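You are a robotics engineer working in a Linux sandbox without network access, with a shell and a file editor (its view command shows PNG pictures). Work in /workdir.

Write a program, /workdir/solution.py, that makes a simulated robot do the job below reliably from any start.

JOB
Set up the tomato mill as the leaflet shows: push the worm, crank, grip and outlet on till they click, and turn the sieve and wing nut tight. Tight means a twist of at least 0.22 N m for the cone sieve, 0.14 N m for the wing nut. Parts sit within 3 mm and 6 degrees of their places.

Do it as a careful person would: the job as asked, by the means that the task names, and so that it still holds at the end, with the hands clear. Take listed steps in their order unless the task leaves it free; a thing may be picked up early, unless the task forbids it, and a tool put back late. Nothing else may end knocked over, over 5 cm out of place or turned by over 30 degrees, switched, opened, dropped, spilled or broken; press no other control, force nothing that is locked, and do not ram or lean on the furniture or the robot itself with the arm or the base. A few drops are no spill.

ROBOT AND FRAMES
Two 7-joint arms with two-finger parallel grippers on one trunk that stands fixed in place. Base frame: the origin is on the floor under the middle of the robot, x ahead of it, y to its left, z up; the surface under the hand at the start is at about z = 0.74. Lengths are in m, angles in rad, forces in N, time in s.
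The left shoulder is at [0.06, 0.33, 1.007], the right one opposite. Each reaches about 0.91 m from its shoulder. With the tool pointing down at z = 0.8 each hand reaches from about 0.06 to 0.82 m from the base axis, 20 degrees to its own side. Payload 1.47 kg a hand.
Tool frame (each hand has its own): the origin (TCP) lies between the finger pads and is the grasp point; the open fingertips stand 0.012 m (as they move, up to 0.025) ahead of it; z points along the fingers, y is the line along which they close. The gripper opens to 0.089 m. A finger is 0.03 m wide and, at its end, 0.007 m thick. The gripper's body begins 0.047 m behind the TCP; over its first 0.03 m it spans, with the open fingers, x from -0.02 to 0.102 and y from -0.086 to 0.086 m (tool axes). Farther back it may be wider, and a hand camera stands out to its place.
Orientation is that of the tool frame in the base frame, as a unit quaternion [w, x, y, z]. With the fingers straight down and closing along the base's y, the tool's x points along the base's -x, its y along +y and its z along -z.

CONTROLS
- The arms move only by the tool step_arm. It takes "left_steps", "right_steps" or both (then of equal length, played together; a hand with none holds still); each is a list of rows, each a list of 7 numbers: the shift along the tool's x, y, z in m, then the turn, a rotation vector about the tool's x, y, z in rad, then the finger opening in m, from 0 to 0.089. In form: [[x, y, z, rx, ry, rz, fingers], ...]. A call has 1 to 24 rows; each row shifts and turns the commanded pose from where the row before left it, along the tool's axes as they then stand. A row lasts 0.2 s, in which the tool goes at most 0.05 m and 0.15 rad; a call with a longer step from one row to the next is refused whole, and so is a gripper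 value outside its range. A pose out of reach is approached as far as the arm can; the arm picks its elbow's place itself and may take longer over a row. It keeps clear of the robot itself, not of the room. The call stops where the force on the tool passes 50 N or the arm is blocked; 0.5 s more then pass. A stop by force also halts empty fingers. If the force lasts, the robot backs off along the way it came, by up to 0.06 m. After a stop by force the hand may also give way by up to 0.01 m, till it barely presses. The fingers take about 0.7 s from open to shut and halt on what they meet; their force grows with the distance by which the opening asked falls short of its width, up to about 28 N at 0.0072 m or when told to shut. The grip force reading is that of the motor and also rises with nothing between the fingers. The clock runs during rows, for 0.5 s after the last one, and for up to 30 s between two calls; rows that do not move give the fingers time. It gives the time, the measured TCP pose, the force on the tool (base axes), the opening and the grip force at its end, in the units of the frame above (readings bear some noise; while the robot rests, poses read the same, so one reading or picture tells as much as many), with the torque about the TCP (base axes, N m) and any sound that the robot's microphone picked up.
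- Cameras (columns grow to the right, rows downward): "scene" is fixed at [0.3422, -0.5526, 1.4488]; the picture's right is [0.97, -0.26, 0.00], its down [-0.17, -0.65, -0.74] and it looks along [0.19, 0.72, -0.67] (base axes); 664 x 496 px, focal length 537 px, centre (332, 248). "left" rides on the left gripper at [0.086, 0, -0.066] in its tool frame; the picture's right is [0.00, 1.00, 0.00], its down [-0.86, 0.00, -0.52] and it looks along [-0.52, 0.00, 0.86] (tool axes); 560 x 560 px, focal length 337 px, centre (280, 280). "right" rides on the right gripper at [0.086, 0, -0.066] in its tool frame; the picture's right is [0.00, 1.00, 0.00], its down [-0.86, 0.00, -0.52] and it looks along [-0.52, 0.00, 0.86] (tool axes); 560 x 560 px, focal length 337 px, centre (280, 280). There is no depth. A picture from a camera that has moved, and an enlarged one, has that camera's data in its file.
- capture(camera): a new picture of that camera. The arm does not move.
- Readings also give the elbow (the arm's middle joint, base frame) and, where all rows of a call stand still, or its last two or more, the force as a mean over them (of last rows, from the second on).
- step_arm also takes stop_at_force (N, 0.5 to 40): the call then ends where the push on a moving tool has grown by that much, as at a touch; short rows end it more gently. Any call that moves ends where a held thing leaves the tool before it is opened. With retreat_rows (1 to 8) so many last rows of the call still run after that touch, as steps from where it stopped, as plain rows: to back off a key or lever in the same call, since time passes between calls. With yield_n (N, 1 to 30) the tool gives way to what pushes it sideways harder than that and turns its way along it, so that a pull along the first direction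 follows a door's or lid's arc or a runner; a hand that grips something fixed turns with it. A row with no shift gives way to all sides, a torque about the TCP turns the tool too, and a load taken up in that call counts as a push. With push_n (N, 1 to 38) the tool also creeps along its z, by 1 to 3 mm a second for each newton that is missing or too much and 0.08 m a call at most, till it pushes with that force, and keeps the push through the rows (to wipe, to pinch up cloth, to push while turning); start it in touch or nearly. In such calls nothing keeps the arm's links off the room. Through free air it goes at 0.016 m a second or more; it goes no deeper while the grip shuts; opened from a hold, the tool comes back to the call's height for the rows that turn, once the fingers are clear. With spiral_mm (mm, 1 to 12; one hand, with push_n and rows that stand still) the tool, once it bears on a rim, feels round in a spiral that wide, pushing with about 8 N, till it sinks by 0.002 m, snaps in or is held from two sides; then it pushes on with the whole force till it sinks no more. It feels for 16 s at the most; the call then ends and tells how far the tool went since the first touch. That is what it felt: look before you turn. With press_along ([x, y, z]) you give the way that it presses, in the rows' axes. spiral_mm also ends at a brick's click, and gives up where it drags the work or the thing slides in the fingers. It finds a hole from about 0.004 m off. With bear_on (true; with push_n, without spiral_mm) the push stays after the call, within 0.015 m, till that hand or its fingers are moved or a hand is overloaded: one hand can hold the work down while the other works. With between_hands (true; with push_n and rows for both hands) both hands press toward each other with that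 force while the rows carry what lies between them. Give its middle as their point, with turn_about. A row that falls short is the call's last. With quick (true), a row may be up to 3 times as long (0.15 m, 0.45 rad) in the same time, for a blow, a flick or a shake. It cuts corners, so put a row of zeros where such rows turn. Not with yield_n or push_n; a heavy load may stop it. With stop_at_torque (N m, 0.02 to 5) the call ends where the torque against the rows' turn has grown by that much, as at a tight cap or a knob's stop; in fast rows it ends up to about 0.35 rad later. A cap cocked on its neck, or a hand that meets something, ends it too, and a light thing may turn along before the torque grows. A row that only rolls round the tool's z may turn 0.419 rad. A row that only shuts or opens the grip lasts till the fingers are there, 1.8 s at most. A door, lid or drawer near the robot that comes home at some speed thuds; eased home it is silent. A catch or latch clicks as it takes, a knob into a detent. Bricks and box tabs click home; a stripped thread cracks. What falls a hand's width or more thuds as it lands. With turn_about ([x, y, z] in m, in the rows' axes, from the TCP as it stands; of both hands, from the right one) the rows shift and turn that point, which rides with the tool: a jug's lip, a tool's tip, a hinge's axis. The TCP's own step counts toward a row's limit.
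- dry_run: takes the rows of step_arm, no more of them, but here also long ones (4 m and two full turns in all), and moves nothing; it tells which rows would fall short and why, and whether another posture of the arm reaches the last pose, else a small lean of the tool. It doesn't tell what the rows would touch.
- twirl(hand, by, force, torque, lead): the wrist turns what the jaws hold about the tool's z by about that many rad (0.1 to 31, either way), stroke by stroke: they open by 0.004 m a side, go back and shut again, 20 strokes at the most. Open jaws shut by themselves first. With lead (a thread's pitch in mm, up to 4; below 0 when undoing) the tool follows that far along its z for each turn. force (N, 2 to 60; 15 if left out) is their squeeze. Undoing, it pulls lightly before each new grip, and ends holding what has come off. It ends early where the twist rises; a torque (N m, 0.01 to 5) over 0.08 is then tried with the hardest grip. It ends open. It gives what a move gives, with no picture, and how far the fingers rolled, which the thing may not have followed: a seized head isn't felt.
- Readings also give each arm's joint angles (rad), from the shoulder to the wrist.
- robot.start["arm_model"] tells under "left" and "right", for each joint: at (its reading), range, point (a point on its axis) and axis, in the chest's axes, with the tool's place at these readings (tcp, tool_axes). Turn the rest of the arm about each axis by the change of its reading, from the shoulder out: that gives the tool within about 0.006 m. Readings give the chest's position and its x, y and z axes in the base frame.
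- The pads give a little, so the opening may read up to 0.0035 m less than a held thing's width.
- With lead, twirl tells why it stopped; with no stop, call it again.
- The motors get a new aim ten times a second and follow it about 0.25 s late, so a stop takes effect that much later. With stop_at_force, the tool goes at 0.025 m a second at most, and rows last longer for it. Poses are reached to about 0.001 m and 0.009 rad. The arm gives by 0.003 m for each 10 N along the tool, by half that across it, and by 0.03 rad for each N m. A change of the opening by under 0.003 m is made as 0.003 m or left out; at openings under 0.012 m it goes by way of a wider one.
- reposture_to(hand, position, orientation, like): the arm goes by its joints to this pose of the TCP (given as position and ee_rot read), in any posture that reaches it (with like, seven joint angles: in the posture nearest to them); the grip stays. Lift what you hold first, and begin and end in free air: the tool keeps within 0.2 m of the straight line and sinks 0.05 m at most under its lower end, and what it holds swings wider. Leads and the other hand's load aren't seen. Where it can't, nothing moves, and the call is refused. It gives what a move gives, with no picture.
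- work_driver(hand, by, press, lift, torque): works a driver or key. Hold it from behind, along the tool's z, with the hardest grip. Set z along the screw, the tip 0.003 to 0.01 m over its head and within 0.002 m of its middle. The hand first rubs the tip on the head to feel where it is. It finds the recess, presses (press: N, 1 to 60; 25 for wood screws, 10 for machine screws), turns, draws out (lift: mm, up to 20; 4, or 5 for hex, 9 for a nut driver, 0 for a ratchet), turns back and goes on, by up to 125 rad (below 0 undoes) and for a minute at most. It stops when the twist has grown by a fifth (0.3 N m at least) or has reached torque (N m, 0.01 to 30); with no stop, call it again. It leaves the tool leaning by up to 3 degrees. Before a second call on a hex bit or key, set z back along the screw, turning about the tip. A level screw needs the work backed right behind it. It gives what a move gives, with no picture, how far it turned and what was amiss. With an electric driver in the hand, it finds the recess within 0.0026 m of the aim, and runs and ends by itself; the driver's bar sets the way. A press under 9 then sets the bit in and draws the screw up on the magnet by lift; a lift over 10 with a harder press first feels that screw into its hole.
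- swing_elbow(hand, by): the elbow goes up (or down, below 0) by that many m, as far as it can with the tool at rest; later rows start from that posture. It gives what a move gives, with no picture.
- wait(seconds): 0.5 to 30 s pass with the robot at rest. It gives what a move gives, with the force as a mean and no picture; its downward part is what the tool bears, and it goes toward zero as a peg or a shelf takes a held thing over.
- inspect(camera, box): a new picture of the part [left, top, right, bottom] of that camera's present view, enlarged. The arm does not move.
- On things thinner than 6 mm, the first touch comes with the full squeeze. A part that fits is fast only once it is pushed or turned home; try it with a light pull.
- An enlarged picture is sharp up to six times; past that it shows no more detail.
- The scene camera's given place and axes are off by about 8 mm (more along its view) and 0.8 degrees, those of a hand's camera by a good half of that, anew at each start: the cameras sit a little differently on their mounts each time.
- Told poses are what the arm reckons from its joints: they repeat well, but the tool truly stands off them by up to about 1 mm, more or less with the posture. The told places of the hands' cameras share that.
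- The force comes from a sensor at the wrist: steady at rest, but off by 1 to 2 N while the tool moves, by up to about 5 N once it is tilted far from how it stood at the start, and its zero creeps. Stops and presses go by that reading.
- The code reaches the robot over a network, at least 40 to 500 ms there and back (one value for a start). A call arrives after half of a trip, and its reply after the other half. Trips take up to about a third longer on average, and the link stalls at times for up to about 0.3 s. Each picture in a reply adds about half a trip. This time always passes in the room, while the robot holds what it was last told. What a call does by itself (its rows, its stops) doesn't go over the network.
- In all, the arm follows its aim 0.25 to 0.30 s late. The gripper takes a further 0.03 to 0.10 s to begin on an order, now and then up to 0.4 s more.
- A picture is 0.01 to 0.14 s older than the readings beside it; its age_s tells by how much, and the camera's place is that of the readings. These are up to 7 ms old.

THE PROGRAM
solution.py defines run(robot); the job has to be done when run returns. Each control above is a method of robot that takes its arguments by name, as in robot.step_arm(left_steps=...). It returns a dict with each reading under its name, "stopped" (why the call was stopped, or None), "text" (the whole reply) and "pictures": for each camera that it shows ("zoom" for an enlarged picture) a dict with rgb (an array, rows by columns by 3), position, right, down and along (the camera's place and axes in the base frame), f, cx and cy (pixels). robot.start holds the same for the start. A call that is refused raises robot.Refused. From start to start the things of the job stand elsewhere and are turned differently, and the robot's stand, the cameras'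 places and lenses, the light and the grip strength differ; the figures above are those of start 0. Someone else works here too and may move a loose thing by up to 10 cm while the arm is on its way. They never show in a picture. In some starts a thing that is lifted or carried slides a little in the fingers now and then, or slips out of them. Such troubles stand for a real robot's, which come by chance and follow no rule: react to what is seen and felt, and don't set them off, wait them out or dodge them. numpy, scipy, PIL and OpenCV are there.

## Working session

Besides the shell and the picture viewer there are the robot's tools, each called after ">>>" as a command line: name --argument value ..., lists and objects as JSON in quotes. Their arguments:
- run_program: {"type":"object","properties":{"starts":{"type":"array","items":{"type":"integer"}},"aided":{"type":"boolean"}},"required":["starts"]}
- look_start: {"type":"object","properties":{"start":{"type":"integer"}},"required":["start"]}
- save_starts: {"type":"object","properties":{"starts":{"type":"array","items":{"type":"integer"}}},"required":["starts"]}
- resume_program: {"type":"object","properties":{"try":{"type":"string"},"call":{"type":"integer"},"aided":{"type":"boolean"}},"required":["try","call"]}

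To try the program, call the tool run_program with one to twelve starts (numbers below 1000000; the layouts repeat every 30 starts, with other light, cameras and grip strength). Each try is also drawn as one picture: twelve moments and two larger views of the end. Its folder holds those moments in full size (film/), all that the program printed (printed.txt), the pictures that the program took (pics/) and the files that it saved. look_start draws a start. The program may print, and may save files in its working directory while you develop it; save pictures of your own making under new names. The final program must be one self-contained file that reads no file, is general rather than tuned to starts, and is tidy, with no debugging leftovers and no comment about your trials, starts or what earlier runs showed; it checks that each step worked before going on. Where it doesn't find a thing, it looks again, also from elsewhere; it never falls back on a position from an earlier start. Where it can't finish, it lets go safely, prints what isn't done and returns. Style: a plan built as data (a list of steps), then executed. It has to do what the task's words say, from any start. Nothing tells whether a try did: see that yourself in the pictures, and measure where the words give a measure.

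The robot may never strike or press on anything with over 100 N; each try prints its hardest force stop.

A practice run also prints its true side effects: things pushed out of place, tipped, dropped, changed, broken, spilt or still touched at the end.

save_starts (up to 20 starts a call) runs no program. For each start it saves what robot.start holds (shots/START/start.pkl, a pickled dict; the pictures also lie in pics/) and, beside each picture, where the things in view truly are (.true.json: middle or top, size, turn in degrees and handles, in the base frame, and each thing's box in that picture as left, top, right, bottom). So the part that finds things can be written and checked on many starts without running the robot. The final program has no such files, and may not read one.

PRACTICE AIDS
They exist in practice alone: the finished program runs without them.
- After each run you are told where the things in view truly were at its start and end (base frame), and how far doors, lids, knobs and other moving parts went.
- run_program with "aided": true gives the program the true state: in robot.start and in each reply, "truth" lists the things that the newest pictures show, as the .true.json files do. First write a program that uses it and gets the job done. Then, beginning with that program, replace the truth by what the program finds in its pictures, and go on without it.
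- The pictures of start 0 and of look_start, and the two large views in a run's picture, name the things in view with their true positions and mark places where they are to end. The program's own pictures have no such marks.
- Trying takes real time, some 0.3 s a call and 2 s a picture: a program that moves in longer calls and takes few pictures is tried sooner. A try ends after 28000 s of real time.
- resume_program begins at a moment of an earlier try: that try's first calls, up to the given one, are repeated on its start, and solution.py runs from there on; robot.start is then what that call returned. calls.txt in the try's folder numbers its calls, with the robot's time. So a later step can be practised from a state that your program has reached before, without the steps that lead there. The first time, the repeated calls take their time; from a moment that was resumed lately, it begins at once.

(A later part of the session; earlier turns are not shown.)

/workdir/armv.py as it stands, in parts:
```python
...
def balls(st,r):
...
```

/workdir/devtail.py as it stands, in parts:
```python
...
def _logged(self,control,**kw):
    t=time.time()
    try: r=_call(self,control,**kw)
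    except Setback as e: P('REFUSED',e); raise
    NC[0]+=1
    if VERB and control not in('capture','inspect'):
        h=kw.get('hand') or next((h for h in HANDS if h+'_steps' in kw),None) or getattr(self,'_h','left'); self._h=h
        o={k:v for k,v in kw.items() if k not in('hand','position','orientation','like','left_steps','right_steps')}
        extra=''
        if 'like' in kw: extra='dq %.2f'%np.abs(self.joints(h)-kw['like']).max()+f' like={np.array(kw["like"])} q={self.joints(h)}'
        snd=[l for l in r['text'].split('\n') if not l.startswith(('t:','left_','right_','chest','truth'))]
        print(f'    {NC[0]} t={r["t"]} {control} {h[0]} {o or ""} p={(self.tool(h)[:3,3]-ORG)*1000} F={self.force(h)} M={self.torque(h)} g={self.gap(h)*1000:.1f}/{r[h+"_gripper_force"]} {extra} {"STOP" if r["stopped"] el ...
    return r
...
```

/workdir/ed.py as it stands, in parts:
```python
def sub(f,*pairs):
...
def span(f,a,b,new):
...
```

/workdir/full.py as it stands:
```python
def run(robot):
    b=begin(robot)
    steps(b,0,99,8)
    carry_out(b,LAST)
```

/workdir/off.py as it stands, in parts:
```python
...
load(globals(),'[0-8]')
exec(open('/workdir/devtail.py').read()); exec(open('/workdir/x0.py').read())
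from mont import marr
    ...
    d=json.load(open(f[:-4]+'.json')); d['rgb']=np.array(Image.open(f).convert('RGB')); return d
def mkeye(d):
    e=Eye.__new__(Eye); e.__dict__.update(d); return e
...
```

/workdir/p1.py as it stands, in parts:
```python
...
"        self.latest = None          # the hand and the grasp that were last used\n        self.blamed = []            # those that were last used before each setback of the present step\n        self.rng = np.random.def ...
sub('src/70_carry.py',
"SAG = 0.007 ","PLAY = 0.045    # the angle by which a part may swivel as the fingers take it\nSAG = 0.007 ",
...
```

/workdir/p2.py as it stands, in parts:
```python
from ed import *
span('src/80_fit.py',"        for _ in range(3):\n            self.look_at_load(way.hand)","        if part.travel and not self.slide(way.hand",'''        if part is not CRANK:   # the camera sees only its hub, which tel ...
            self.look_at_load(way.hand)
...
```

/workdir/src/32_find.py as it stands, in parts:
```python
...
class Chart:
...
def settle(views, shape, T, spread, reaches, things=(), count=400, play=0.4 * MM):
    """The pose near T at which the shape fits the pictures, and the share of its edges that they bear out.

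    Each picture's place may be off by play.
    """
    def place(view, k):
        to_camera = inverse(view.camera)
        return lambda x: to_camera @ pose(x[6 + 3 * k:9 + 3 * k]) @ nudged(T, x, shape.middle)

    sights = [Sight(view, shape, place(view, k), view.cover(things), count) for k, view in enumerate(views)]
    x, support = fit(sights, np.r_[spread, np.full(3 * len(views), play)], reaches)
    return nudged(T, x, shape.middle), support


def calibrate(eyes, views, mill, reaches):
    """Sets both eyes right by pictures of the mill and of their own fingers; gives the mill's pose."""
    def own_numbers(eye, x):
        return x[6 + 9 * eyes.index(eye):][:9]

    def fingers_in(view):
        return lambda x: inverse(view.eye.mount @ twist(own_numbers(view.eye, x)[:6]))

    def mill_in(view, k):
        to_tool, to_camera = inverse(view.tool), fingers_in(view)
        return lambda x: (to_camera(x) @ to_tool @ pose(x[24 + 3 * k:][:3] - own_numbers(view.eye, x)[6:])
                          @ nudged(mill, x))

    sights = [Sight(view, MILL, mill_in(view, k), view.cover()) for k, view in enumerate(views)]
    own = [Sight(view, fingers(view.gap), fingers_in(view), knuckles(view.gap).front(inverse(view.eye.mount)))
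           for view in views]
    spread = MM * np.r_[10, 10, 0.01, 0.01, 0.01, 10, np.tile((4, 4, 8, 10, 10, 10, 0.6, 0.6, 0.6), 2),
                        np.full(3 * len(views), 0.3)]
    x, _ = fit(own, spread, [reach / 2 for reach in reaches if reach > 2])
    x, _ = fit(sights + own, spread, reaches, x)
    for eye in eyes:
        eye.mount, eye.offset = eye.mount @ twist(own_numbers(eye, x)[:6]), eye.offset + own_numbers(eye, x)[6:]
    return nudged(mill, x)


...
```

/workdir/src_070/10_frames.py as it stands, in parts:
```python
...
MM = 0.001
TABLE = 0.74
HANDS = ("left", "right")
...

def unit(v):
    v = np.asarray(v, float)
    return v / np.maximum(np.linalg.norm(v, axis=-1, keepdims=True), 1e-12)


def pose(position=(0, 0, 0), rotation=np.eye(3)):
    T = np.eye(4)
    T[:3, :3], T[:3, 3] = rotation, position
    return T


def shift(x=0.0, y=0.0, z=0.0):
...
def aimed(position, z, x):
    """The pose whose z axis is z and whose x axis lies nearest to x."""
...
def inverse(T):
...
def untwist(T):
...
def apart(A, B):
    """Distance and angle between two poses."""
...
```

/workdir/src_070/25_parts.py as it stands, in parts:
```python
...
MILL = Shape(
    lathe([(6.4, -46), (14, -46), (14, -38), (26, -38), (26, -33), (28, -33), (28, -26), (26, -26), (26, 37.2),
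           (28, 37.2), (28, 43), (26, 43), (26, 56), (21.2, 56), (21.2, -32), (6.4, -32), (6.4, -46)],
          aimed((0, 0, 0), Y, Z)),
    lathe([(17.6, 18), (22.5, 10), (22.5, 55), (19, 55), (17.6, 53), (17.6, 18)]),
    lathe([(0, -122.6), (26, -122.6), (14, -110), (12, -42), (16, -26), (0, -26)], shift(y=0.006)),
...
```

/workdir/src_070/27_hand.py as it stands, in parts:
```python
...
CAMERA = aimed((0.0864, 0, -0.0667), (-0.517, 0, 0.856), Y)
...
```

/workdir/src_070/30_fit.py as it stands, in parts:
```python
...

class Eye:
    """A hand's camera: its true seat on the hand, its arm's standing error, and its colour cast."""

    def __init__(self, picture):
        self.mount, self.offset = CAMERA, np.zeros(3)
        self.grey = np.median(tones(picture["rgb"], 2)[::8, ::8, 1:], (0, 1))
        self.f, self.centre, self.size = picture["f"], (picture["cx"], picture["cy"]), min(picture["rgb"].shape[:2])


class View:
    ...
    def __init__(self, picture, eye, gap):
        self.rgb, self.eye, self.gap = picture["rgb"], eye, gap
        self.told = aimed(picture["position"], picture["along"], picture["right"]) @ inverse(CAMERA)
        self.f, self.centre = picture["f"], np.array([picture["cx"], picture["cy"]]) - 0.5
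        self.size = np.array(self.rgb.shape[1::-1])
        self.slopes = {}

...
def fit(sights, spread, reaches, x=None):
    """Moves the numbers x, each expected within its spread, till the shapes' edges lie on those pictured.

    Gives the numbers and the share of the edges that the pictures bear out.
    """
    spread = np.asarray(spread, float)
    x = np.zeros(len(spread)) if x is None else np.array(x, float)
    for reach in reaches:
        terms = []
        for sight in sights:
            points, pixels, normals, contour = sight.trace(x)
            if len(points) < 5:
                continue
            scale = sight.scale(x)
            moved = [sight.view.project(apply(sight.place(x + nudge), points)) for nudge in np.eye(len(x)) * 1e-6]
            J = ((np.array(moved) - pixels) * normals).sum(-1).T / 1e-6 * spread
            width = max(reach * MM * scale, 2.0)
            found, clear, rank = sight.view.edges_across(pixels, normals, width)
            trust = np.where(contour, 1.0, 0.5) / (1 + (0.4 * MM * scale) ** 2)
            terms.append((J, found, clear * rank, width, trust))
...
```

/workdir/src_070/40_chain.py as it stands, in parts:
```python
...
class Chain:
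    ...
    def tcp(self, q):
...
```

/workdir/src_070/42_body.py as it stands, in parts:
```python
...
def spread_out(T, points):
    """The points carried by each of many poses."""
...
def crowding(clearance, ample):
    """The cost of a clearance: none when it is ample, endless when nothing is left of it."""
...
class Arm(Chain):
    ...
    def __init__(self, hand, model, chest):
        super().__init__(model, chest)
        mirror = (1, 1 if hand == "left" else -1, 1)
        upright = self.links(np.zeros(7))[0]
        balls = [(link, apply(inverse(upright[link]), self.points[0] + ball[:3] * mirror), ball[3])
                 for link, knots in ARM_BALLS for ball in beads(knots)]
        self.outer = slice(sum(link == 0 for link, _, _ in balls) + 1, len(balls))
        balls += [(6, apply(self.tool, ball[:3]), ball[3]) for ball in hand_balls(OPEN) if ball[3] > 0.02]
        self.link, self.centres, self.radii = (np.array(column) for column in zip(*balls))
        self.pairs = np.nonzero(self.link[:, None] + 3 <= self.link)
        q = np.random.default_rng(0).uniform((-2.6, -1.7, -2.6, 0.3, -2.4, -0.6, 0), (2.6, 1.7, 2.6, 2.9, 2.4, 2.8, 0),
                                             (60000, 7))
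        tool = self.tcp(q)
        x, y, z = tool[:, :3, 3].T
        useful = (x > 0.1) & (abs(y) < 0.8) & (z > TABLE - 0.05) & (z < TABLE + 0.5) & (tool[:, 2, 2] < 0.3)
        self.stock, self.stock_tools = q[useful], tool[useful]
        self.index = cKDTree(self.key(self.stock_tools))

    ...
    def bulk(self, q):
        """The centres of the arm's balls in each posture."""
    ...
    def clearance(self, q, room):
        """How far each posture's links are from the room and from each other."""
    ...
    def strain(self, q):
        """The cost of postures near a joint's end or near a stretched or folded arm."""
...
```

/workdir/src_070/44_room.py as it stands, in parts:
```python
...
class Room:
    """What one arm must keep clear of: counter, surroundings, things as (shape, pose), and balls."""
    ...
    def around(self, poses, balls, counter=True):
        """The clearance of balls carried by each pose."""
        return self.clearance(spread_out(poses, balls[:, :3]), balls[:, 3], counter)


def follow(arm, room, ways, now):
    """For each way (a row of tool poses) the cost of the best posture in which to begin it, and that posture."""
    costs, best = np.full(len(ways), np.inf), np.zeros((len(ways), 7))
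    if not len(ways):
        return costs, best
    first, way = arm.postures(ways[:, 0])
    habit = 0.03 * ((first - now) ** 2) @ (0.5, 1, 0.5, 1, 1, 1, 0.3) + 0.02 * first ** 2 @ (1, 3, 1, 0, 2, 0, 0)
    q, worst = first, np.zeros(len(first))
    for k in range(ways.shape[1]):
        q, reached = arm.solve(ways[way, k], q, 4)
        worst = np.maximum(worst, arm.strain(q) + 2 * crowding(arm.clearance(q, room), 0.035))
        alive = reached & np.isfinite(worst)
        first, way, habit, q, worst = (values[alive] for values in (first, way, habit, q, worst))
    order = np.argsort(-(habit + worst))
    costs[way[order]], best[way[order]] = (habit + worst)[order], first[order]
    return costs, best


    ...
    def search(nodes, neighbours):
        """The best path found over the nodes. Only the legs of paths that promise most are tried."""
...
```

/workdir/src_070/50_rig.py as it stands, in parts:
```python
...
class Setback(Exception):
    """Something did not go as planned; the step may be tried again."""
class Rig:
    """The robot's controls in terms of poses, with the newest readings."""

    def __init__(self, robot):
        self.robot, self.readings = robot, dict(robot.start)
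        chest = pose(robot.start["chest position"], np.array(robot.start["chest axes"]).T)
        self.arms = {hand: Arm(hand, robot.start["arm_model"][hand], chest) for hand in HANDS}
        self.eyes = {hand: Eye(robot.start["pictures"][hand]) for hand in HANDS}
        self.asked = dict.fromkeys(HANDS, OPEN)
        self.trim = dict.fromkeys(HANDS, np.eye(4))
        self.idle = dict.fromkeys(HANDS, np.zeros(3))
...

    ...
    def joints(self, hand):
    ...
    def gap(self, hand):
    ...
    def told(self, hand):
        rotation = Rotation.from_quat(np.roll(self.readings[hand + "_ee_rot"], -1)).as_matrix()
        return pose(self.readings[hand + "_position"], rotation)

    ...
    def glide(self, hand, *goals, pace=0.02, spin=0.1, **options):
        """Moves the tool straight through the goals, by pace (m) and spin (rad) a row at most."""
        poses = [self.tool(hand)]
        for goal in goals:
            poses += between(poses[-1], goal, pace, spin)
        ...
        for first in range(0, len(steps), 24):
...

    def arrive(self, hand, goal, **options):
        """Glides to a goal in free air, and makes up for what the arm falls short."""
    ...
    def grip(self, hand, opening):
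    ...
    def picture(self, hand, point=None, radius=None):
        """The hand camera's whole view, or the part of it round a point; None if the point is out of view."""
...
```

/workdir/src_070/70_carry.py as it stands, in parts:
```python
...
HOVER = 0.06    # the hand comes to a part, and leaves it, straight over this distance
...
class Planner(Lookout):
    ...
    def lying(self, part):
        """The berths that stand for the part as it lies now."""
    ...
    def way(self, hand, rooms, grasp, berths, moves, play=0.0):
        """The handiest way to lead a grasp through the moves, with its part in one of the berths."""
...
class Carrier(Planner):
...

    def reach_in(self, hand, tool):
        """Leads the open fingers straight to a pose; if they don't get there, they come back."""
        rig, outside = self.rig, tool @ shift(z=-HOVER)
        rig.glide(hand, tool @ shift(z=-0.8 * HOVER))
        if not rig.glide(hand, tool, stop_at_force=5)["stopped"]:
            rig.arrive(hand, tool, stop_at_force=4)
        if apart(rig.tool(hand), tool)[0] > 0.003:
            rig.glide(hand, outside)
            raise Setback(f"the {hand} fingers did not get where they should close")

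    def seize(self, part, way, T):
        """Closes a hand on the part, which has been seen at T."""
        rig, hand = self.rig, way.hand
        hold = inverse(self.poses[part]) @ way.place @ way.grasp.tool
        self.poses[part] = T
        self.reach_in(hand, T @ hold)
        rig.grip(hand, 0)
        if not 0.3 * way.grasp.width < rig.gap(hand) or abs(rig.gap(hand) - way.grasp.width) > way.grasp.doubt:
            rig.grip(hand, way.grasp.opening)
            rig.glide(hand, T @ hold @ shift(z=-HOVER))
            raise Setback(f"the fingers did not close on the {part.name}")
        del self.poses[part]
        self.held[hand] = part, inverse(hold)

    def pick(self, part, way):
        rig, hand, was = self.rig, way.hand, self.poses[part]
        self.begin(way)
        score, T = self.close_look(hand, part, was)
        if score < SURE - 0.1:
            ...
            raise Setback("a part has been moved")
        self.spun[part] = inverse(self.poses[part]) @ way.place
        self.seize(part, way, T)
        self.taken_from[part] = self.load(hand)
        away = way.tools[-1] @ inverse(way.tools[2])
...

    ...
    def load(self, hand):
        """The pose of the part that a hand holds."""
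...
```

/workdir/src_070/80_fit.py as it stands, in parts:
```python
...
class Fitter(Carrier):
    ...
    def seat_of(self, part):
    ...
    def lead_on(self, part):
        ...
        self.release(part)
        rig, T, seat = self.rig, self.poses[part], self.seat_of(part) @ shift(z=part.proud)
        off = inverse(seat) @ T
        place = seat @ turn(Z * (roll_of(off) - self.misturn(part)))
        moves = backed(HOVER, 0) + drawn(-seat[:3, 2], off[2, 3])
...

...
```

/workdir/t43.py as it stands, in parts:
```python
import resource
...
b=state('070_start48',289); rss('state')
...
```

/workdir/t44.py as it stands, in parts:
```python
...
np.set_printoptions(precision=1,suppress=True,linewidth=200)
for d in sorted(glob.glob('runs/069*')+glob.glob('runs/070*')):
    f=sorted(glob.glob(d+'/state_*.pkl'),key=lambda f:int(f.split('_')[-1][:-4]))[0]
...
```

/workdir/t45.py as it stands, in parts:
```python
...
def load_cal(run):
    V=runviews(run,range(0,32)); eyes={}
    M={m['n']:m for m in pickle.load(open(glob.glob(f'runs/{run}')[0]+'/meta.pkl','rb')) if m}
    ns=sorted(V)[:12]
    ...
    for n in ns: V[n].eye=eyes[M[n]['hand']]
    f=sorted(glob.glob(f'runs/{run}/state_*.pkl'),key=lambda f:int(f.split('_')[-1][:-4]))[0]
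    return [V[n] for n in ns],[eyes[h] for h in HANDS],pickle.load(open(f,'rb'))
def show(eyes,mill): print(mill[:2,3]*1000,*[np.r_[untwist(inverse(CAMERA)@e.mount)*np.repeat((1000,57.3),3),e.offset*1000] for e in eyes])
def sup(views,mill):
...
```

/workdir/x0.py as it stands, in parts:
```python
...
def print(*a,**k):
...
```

View /workdir/v/a.jpg

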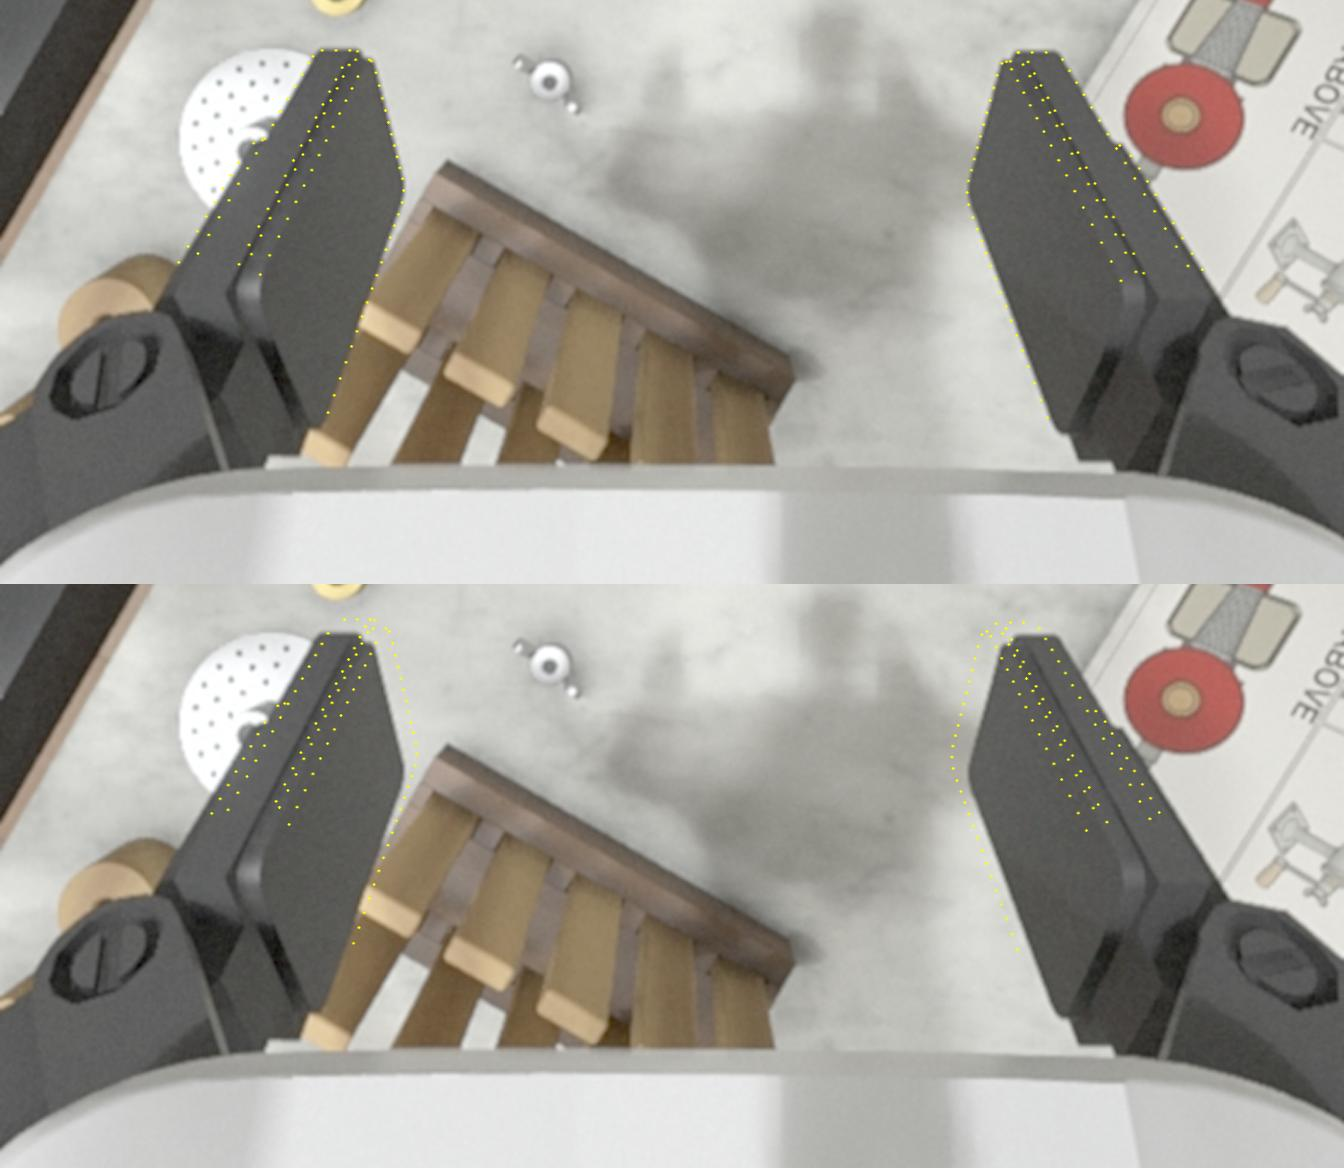

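```bash
cd /workdir; cat > t48.py <<'E'
from t45 import *
import re
for d in ['runs/070_start49','runs/070_start45','runs/070_start52']:
    for h in HANDS:
        out=[];outb=[]
        for f in sorted(glob.glob(d+'/state_*.pkl'),key=lambda f:int(f.split('_')[-1][:-4])):
            S=pickle.load(open(f,'rb')); st=S['readings']
            M=[m for m in pickle.load(open(d+'/meta.pkl','rb')) if m and m['n']==S['n'] and m['hand']==h]
            if not M: continue
            T=pose(st[h+'_position'],Rotation.from_quat(np.roll(st[h+'_ee_rot'],-1)).as_matrix())
            out.append(untwist(inverse(T@CAMERA)@M[0]['told']@CAMERA)*np.repeat((1000,57.3),3)); outb.append((M[0]['told']-T)[:3,3]*1000)
        print(d,h,len(out),'cam frame',np.mean(out,0),np.std(out,0)[:3],'base',np.mean(outb,0),np.std(outb,0))
r=[]
for f in glob.glob('shots/*/start.pkl')+[sorted(glob.glob(d+'/state_*.pkl'))[0] for d in glob.glob('runs/069*')+glob.glob('runs/070*')]:
    st=pickle.load(open(f,'rb')); st=st.get('start',st)
    for h in HANDS:
        T=pose(st[h+'_position'],Rotation.from_quat(np.roll(st[h+'_ee_rot'],-1)).as_matrix()); p=st['pictures'][h]
        r.append(untwist(inverse(CAMERA)@inverse(T)@aimed(p['position'],p['along'],p['right']))*np.repeat((1000,57.3),3))
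r=np.array(r); np.set_printoptions(precision=2); print(len(r),r.mean(0),r.std(0),np.sort(r[:,2])[[0,1,2,-4,-3,-2,-1]])
E
python t48.py
```

```text
runs/070_start49 left 9 cam frame [ 0.   0.3 -0.4 -0.  -0.  -0. ] [0.5 0.2 0.2] base [-0.1 -0.1  0.7] [0.2 0.1 0.2]
runs/070_start49 right 12 cam frame [-0.9 -0.6  6.6 -0.1 -0.   0. ] [0.3 0.5 0.5] base [ 1.7 -1.1 -5.4] [1.6 2.8 0.8]
runs/070_start45 left 6 cam frame [ 0.2 -0.3 -0.1 -0.  -0.   0. ] [0.4 0.6 0.2] base [0.5 0.2 0.4] [0.4 0.2 0.2]
runs/070_start45 right 7 cam frame [ 0.4 -0.6  0.9 -0.  -0.1  0. ] [0.8 0.6 0.2] base [ 0.9  0.7 -0.7] [0.2 0.2 0.2]
runs/070_start52 left 10 cam frame [-0.1  0.2 -0.2 -0.   0.  -0. ] [0.6 0.4 0.2] base [0.2 0.  0.6] [0.2 0.2 0.2]
runs/070_start52 right 4 cam frame [-0.3 -0.8  1.1  0.   0.  -0. ] [0.5 0.8 0.4] base [ 0.2  1.5 -0.4] [0.1 0.2 0.2]
92 [-0.03 -0.1   0.14 -0.    0.01 -0.  ] [0.54 0.5  0.86 0.06 0.05 0.06] [-0.73 -0.71 -0.66  1.    1.11  1.18  6.63]
```

```bash
cd /workdir; sed -n 60,129p src/25_parts.py; python - <<'E'
import glob,re
for f in sorted(glob.glob('runs/0[67]*/log.txt')):
    last='';first=False
    for l in open(f):
        m=re.search(r'\] > (\w+) \((wing nut|\w+)',l)
        if m: last=m.groups(); first=True
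        m=re.search(r'close_look \w+ (wing nut|\w+) ([\d.]+) .*moved \[ *([\d.e+-]+) +([\d.e+-]+)',l)
        if m:
            if first and last[0]=='pick' and (float(m[4])>4 or float(m[3])>5): print(f[5:-8],l[:5],m.groups())
            first=False
E
```

```text
    """The rounded end of a wooden part."""
    return (radius, top - 6), (radius - 0.8, top - 3), (radius - 3, top - 0.8), (radius - 6, top), (0, top)


def seat(y, z, along, across=-Z):
    return aimed((0, y * MM, z * MM), along, across)


@dataclass(eq=False)
class Part:
    name: str
    shape: Shape
    colour: tuple       # red against green and green against blue, beside the counter's
    seat: np.ndarray    # its pose on the mill
    travel: float       # how far it slides to its seat
    sides: int          # how often it looks the same in a turn about its axis; 0 if it is round
    ups: tuple          # the directions that can point up where it rests, the usual one first
    proud: float = 0.0  # how far it stands off its seat until it is made fast
    turns: float = 0.0  # the length of its thread
    twist: float = 0.0  # the torque at which it counts as tight


STEEL, WHITE, RED, WOOD = (-0.01, -0.01), (0.015, 0.04), (0.77, 0.08), (0.14, 0.21)
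BRASS, GREEN = (0.105, 0.3), (-0.115, 0.12)
WORM = Part("worm", worm_shape(), WHITE, seat(-91.3, 0, Y), 0.1473, 0, (-X,), proud=0.0012)
BUSH = Part("bush", turned_shape((7.4, 0), (14, 0), (14, 10), (7.4, 10), (6.4, 9), (6.4, 1)),
            BRASS, seat(-46, 0, -Y), 0.0453, 0, (Z, X))
CRANK = Part("crank", crank_shape(), STEEL, seat(-56.3, 0, -Y), 0.035, 1, (Y, -Y, Z - 0.05 * X), proud=0.0012)
NUT = Part("wing nut", nut_shape(), STEEL, seat(-76.6, 0, -Y), 0.0147, 2, (Z, Y), proud=0.0038, turns=3, twist=0.14)
GRIP = Part("grip", turned_shape((0, 30), (4.3, 30), (4.3, 0), (10, 0), (12.5, 31), *dome(12.5, 57)),
            WOOD, seat(-76.4, -90, -Y), 0.030, 0, (Z, X + 0.08 * Z, -Z), proud=0.0012)
SIEVE = Part("sieve", turned_shape((26.4, 0), (29.7, 0), (29.7, 12), (24, 12), (24, 16), (14.8, 98), (14.5, 109),
                                   (11.8, 109), (21.2, 16), (21.2, 9), (26.4, 9)),
             STEEL, seat(47.6, 0, Y), 0.093, 0, (Z, X - 0.157 * Z), proud=0.003, turns=0.5, twist=0.22)
OUTLET = Part("outlet", turned_shape((15.3, 0), (18.5, 0), (18.5, 21.5), (21, 38), (17.5, 38), (15.3, 21.5)),
              RED, seat(146.5, 0, Y), 0.010, 0, (Z, X + 0.066 * Z, -Z), proud=0.0012)
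HOPPER = Part("hopper", turned_shape((14.4, 0), (17.2, 0), (17.2, 14), (20.5, 14), (61.3, 55.5), (61.3, 76),
                                     (58.3, 76), (58.3, 58), (22, 22), (14.4, 22)),
              RED, seat(0, 37.4, Z, X), 0.0176, 0, (Z, X + 0.795 * Z, -Z))
PUSHER = Part("pusher", pusher_shape(), WOOD, seat(0, 31.5, Z, X), 0.082, 0, (Z, X - 0.07 * Z))
DISH = Part("dish", dish_shape(), WHITE, seat(102.7, -130, Z, Y), 0.0, 2, (Z,))
CUP = Part("cup", turned_shape((0, 0), (25, 0), (28.1, 45.2), (27, 46), (25.1, 46), (22.5, 4), (0, 4)),
           GREEN, seat(187.7, -130, Z, X), 0.0, 0, (Z, X + 0.077 * Z, -Z))
PARTS = (HOPPER, OUTLET, CUP, PUSHER, GRIP, BUSH, SIEVE, DISH, WORM, CRANK, NUT)


def resting(part, up, height=None):
    """The part's pose where it rests with its middle over the origin; its z axis leans toward x."""
    T = inverse(aimed((0, 0, 0), up, X if abs(unit(up)[2]) > 0.9 else Z))
    middle = apply(T, part.shape.middle)
    lift = -apply(T, part.shape.corners)[:, 2].min() if height is None else height - middle[2]
    return shift(-middle[0], -middle[1], TABLE + lift) @ T


def rests_of(part, usual):
    """The poses in which to look for a part: as it is laid out, or any way that it can come to lie."""
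    lying = [resting(part, up) for up in part.ups[:1 if usual else None]]
    if part is WORM:
        lying = [resting(part, -X, 0.026 if usual else 0.022)]
    if part is NUT and not usual:
        lying += [resting(part, Y + 0.3 * side * X) for side in (1, -1)]
    rests = []
    for T in lying:
        upright = abs(T[2, 2]) > 0.99
        sides = part.sides if upright else 1
        count = int(2 * np.pi * np.clip(part.shape.radius, 0.03, 0.06) / (0.007 * sides)) if sides else 1
        rests += [turn(Z * 2 * np.pi * k / (count * max(sides, 1))) @ T for k in range(count)]
    return rests


060_start13 [644] ('dish', '0.3', '2.39', '7.15')
060_start23 [126] ('bush', '0.06', '5.14', '0.')
060_start23 [601] ('dish', '0.29', '5.38', '7.6')
060_start27 [187] ('wing nut', '0.75', '2.51', '12.73')
060_start27 [599] ('dish', '0.43', '5.28', '2.24')
062_start0 [475] ('sieve', '0.43', '5.03', '3.74')
063_start7 [635] ('grip', '0.19', '6.27', '3.05')
065_start11 [410] ('wing nut', '0.59', '1.24', '5.29')
065_start11 [423] ('wing nut', '0.72', '3.32', '13.87')
065_start11 [462] ('wing nut', '0.17', '4.3', '9.97')
065_start11 [474] ('wing nut', '0.76', '2.09', '4.12')
066_start7 [750] ('grip', '0.45', '2.78', '5.6')
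067_start7 [750] ('grip', '0.47', '4.2', '4.96')
069_start34 [313] ('grip', '0.04', '3.97', '4.57')
069_start40 [252] ('wing nut', '0.06', '2.3', '7.12')
070_start49 [ 43] ('worm', '0.63', '5.04', '89.81')
070_start49 [ 55] ('worm', '0.65', '5.67', '90.54')
070_start49 [130] ('bush', '0.76', '8.06', '0.')
070_start49 [213] ('wing nut', '0.78', '5.89', '0.28')
```

```bash
cd /workdir; cat > /tmp/e.py <<'E'
from ed import *
sub('src/10_frames.py','''def unit(v):''','''def in_batches(function, rows, size):
    """What a function gives for many rows, worked out so many at a time to spare memory."""
    return np.concatenate([function(batch) for batch in np.array_split(rows, len(rows) // size + 1)])


def unit(v):''')
sub('src/30_fit.py','''class Eye:
    """A hand's camera: its true seat on the hand, its arm's standing error, and its colour cast."""

    def __init__(self, picture):
        self.mount, self.offset = CAMERA, np.zeros(3)
''','''def told_camera(picture):
    return aimed(picture["position"], picture["along"], picture["right"])


class Eye:
    """A hand's camera: its told and its true seat on the hand, its arm's standing error, and its colour cast."""

    def __init__(self, picture, tool):
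        off = (inverse(tool @ CAMERA) @ told_camera(picture))[:3, 3]
        self.told_mount = CAMERA @ pose(off * (np.abs(off) > 1.6 * MM))     # less is the error of the tool's reading
        self.mount, self.offset = CAMERA, np.zeros(3)
''','''aimed(picture["position"], picture["along"], picture["right"]) @ inverse(CAMERA)''','''told_camera(picture) @ inverse(eye.told_mount)''')
sub('src/50_rig.py','''Eye(robot.start["pictures"][hand])''','''Eye(robot.start["pictures"][hand], self.told(hand))''',
'''by pace (m) and spin (rad) a row at most."""
        poses = [self.tool(hand)]
''','''by pace (m) and spin (rad) a row at most, feeling its way."""
        poses, options = [self.tool(hand)], options or {"stop_at_force": 20}
''')
sub('src/42_body.py','''        tool = self.tcp(q)
        x, y, z''','''        tool = in_batches(self.tcp, q, 3000)
        x, y, z''')
sub('src/44_room.py','''        return self.clearance(spread_out(poses, balls[:, :3]), balls[:, 3], counter)
''','''        return in_batches(lambda T: self.clearance(spread_out(T, balls[:, :3]), balls[:, 3], counter), poses, 80)
''','''        worst = np.maximum(worst, arm.strain(q) + 2 * crowding(arm.clearance(q, room), 0.035))
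''','''        clearance = in_batches(lambda batch: arm.clearance(batch, room), q, 500)
        worst = np.maximum(worst, arm.strain(q) + 2 * crowding(clearance, 0.035))
''')
span('src/70_carry.py','    def reach_in(self','    def pick(self','''    def reach_in(self, hand, tool):
        """Leads the open fingers straight to a pose; if they don't get there, they come back."""
        rig, outside = self.rig, self.rig.tool(hand)
        if not rig.glide(hand, tool @ shift(z=-0.8 * HOVER), tool, stop_at_force=5)["stopped"]:
            rig.arrive(hand, tool, stop_at_force=4)
        if apart(rig.tool(hand), tool)[0] > 0.003:
            rig.glide(hand, outside)
            raise Setback(f"the {hand} fingers did not get where they should close")

    def seize(self, part, way):
        """Closes a hand on the part where it was last seen, which has to be about where the way leads."""
        rig, hand, T = self.rig, way.hand, self.poses[part]
        place = min([T, *self.lying(part).poses], key=lambda place: apart(place, way.place)[1])
        tool = place @ way.grasp.tool
        distance, angle = apart(tool, way.place @ way.grasp.tool)
        if distance > 0.01 or angle > 0.12:
            raise Setback(f"the {part.name} is not where the hand expected it")
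        self.reach_in(hand, tool)
        rig.grip(hand, 0)
        if not 0.3 * way.grasp.width < rig.gap(hand) or abs(rig.gap(hand) - way.grasp.width) > way.grasp.doubt:
            rig.grip(hand, way.grasp.opening)
            rig.glide(hand, tool @ shift(z=-HOVER))
            raise Setback(f"the fingers did not close on the {part.name}")
        del self.poses[part]
        self.held[hand] = part, inverse(tool) @ T
        self.spun[part] = inverse(T) @ place

''')
sub('src/70_carry.py','''        self.spun[part] = inverse(self.poses[part]) @ way.place
        self.seize(part, way, T)
''','''        self.poses[part] = T
        self.seize(part, way)
''')
sub('src/80_fit.py','''        rig, T, seat = self.rig, self.poses[part], self.seat_of(part) @ shift(z=part.proud)
        off = inverse(seat) @ T
''','''        rig, seat = self.rig, self.seat_of(part) @ shift(z=part.proud)
        off = inverse(seat) @ self.poses[part]
''','self.seize(part, way, T)','self.seize(part, way)')
sub('off.py','def mkeye(d):','Eye.told_mount=CAMERA\ndef mkeye(d):')
sub('devtail.py','''    t=time.time()
''','''    t=time.time(); before={h:(np.array(self.readings[h+'_elbow']),self.joints(h)) for h in HANDS}
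''','''        snd=[''','''        if control=='step_arm':
            de=np.linalg.norm(self.readings[h+'_elbow']-before[h][0]); extra='de %.0f'%(de*1000)
        if ORG.any():
            c=self.arms[h].bulk(self.joints(h))[:,self.arms[h].outer]; c=Room(pose(ORG),TABLE,[]).clearance(c,self.arms[h].radii[self.arms[h].outer])[0]
            if c<0.008: extra='NEAR %.0f '%(c*1000)+extra
        snd=[''','''cpu {time.process_time():.0f}s\'''','''cpu {time.process_time():.0f}s rss {__import__("resource").getrusage(0).ru_maxrss//1024}\'''')
E
PYTHONPATH=. python /tmp/e.py; sed -n '/def reach_in/,/def still_held/p' src/70_carry.py | tail -22; python t43.py 2>&1 | cut -c1-100 | grep MB; awk 'length>120' src/*.py
cat > t46.py <<'E'
from t45 import *
import warnings,resource; warnings.simplefilter('ignore')
for run,dz in (('070_start49',0),('070_start52',0),('070_start52',-.005),('070_start52',-.009),('070_start50',-.012),('070_start54',-.014),('070_start53',-.015)):
    views,eyes,S=load_cal(run); t=time.process_time()
    for e in eyes: e.mount,e.offset=CAMERA@shift(z=dz),np.zeros(3)
    if '49' in run:
        for v in views:
            if v.eye is eyes[1]: v.told=v.told@CAMERA@inverse(CAMERA@shift(z=.0066))
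    mill,_=settle(views[:2],MILL,shift(.002,.002)@S['mill'],(0.01, 0.01, 0.001, 1e-4, 1e-4, 0.01), (12, 8, 6, 4, 3, 2), play=0.005)
    mill=calibrate(eyes,views[:2],mill,(14, 10, 7, 5, 3, 2, 1)); z1=[untwist(inverse(CAMERA)@e.mount)[2]*1000 for e in eyes]
    mill=calibrate(eyes,views[2:],mill,(4,2,1,0.7)); a,b=sup(views[2:],mill)
    print(run[4:],dz,np.array(z1),end=' '); print(a[:4].mean(),a[4:8].mean(),b[[0,2,9]].mean().round(),b[[4,6,8]].mean().round(),'%.0fs'%(time.process_time()-t),end=' '); show(eyes,mill)
E
python t46.py
```

```text
            raise Setback(f"the fingers did not close on the {part.name}")
        del self.poses[part]
        self.held[hand] = part, inverse(tool) @ T
        self.spun[part] = inverse(T) @ place

    def pick(self, part, way):
        rig, hand, was = self.rig, way.hand, self.poses[part]
        self.begin(way)
        score, T = self.close_look(hand, part, was)
        if score < SURE - 0.1:
            self.search(part, was)
        if score < SURE - 0.1 or self.glance(hand) or self.glance(other(hand)):
            raise Setback("a part has been moved")
        self.poses[part] = T
        self.seize(part, way)
        self.taken_from[part] = self.load(hand)
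        away = way.tools[-1] @ inverse(way.tools[2])
        if rig.glide(hand, away @ rig.tool(hand), pace=0.005, stop_at_force=8)["stopped"]:
            rig.give_way(hand)
        self.look_at_load(hand)

    def still_held(self, hand):
start 10 MB peak 10 now
imported 95 MB peak 95 now
state 121 MB peak 120 now
boxed 136 MB peak 136 now
spots 136 MB peak 136 now
handling 171 MB peak 162 now
unblocked 171 MB peak 163 now
placing 171 MB peak 153 now
start49 0 [ -2.1 -11.5] 58.75 62.0 79.0 80.0 2s [499.7  69.4] [ 0.8 -1.5 -2.1 -0.1 -0.6 -0.2 -0.1  0.4 -1.7] [ -1.3   2.1 -11.2   0.1  -0.4  -0.1   0.1  -0.4  -0.3]
start52 0 [17.  -7.5] 64.0 63.75 84.0 82.0 2s [599.8 169.9] [-0.4  2.2 17.4 -0.2 -0.4  0.4 -0.3  0.7 -0.7] [ 0.   2.5 -7.1  0.2 -0.2  0.1  0.3 -0.7  0.8]
start52 -0.005 [-7.9 -7.2] 64.0 11.5 84.0 20.0 2s [599.3 171.4] [ 2.4 15.5 -7.9  0.3  1.7  5.1  0.2 -0.6 -0.2] [ 0.   2.6 -7.1  0.2 -0.2  0.1 -0.2  0.6  1.1]
start52 -0.009 [-7.7 -7.2] 64.0 10.5 84.0 21.0 2s [599.2 170.3] [-1.1 18.4 -6.2  1.4  2.4  4.9  0.2  0.3  0.4] [ 0.1  2.6 -7.1  0.2 -0.2  0.1 -0.2 -0.3  0.7]
start50 -0.012 [ 9.6 -7.3] 69.25 62.5 87.0 80.0 2s [551. 120.] [-1.5  0.1  9.8 -0.1  0.   0.1  0.  -0.4  0.1] [ 0.5  4.2 -7.1 -0.1  0.1 -0.1 -0.   0.4  0. ]
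start54 -0.014 [1.2 8.2] 68.5 64.0 87.0 80.0 2s [700.9 268.9] [-0.6 -2.1  1.3 -0.1 -0.4  0.3  0.6  0.1  0.3] [-0.1 -4.1  8.  -0.1 -0.5  0.  -0.6 -0.1  1.2]
start53 -0.015 [2.6 9. ] 62.5 59.0 82.0 79.0 2s [550.3  18.6] [ 1.1  2.   3.  -0.1  0.1  0.3  0.  -0.1  0.4] [-1.4 -2.3  9.1 -0.   0.3 -0.3 -0.   0.1  1.3]
```

```bash
cd /workdir; cat > /tmp/e.py <<'E'
from ed import *
sub('src/32_find.py','''    x, _ = fit(own, spread, [reach / 2 for reach in reaches if reach > 2])
''','''    x = np.zeros(len(spread))
    for eye in eyes:    # a camera's seat is least certain along its view
        fits = [fit([sight for sight in own if sight.view.eye is eye], spread, (7, 5, 3, 2, 1),
                    depth * MM * own_numbers(eye, np.eye(len(x)))[2]) for depth in (-8, 0, 8, 16, 24)]
        x += max(fits, key=lambda entry: entry[1])[0]
''')
E
PYTHONPATH=. python /tmp/e.py; python t46.py; ./mk.sh "x0.py full.py"
```

```text
start49 0 [ -2.1 -11.5] 58.75 62.0 79.0 80.0 4s [499.7  69.4] [ 0.8 -1.5 -2.1 -0.1 -0.6 -0.2 -0.1  0.4 -1.7] [ -1.3   2.1 -11.2   0.1  -0.4  -0.1   0.1  -0.4  -0.3]
start52 0 [17.  -7.5] 64.0 63.75 84.0 82.0 4s [599.8 169.9] [-0.4  2.2 17.4 -0.2 -0.4  0.4 -0.3  0.7 -0.7] [ 0.   2.5 -7.1  0.2 -0.2  0.1  0.3 -0.7  0.8]
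start52 -0.005 [16.9 -7.4] 64.5 63.75 84.0 82.0 4s [599.8 169.9] [-0.4  2.2 17.4 -0.2 -0.4  0.4 -0.3  0.6 -0.5] [ 0.1  2.5 -7.1  0.2 -0.2  0.1  0.3 -0.6  1.1]
start52 -0.009 [17.  -7.3] 64.25 63.75 84.0 82.0 4s [599.9 170. ] [-0.4  2.2 17.4 -0.2 -0.4  0.4 -0.3  0.7 -0.9] [ 0.   2.5 -7.1  0.2 -0.2  0.1  0.3 -0.7  0.7]
start50 -0.012 [ 9.6 -7.4] 69.25 62.5 87.0 80.0 4s [551. 120.] [-1.5  0.1  9.8 -0.1  0.   0.1  0.  -0.4  0.1] [ 0.5  4.2 -7.1 -0.1  0.1 -0.1 -0.   0.4  0. ]
start54 -0.014 [1.2 8. ] 68.5 64.0 87.0 80.0 4s [700.9 268.9] [-0.6 -2.1  1.3 -0.1 -0.4  0.3  0.6  0.1  0.3] [-0.1 -4.1  8.  -0.1 -0.5  0.  -0.6 -0.1  1.2]
start53 -0.015 [2.6 9. ] 62.5 59.0 82.0 79.0 5s [550.3  18.6] [ 1.1  2.   3.  -0.1  0.1  0.3  0.  -0.1  0.4] [-1.4 -2.3  9.1 -0.   0.3 -0.3 -0.   0.1  1.3]
```

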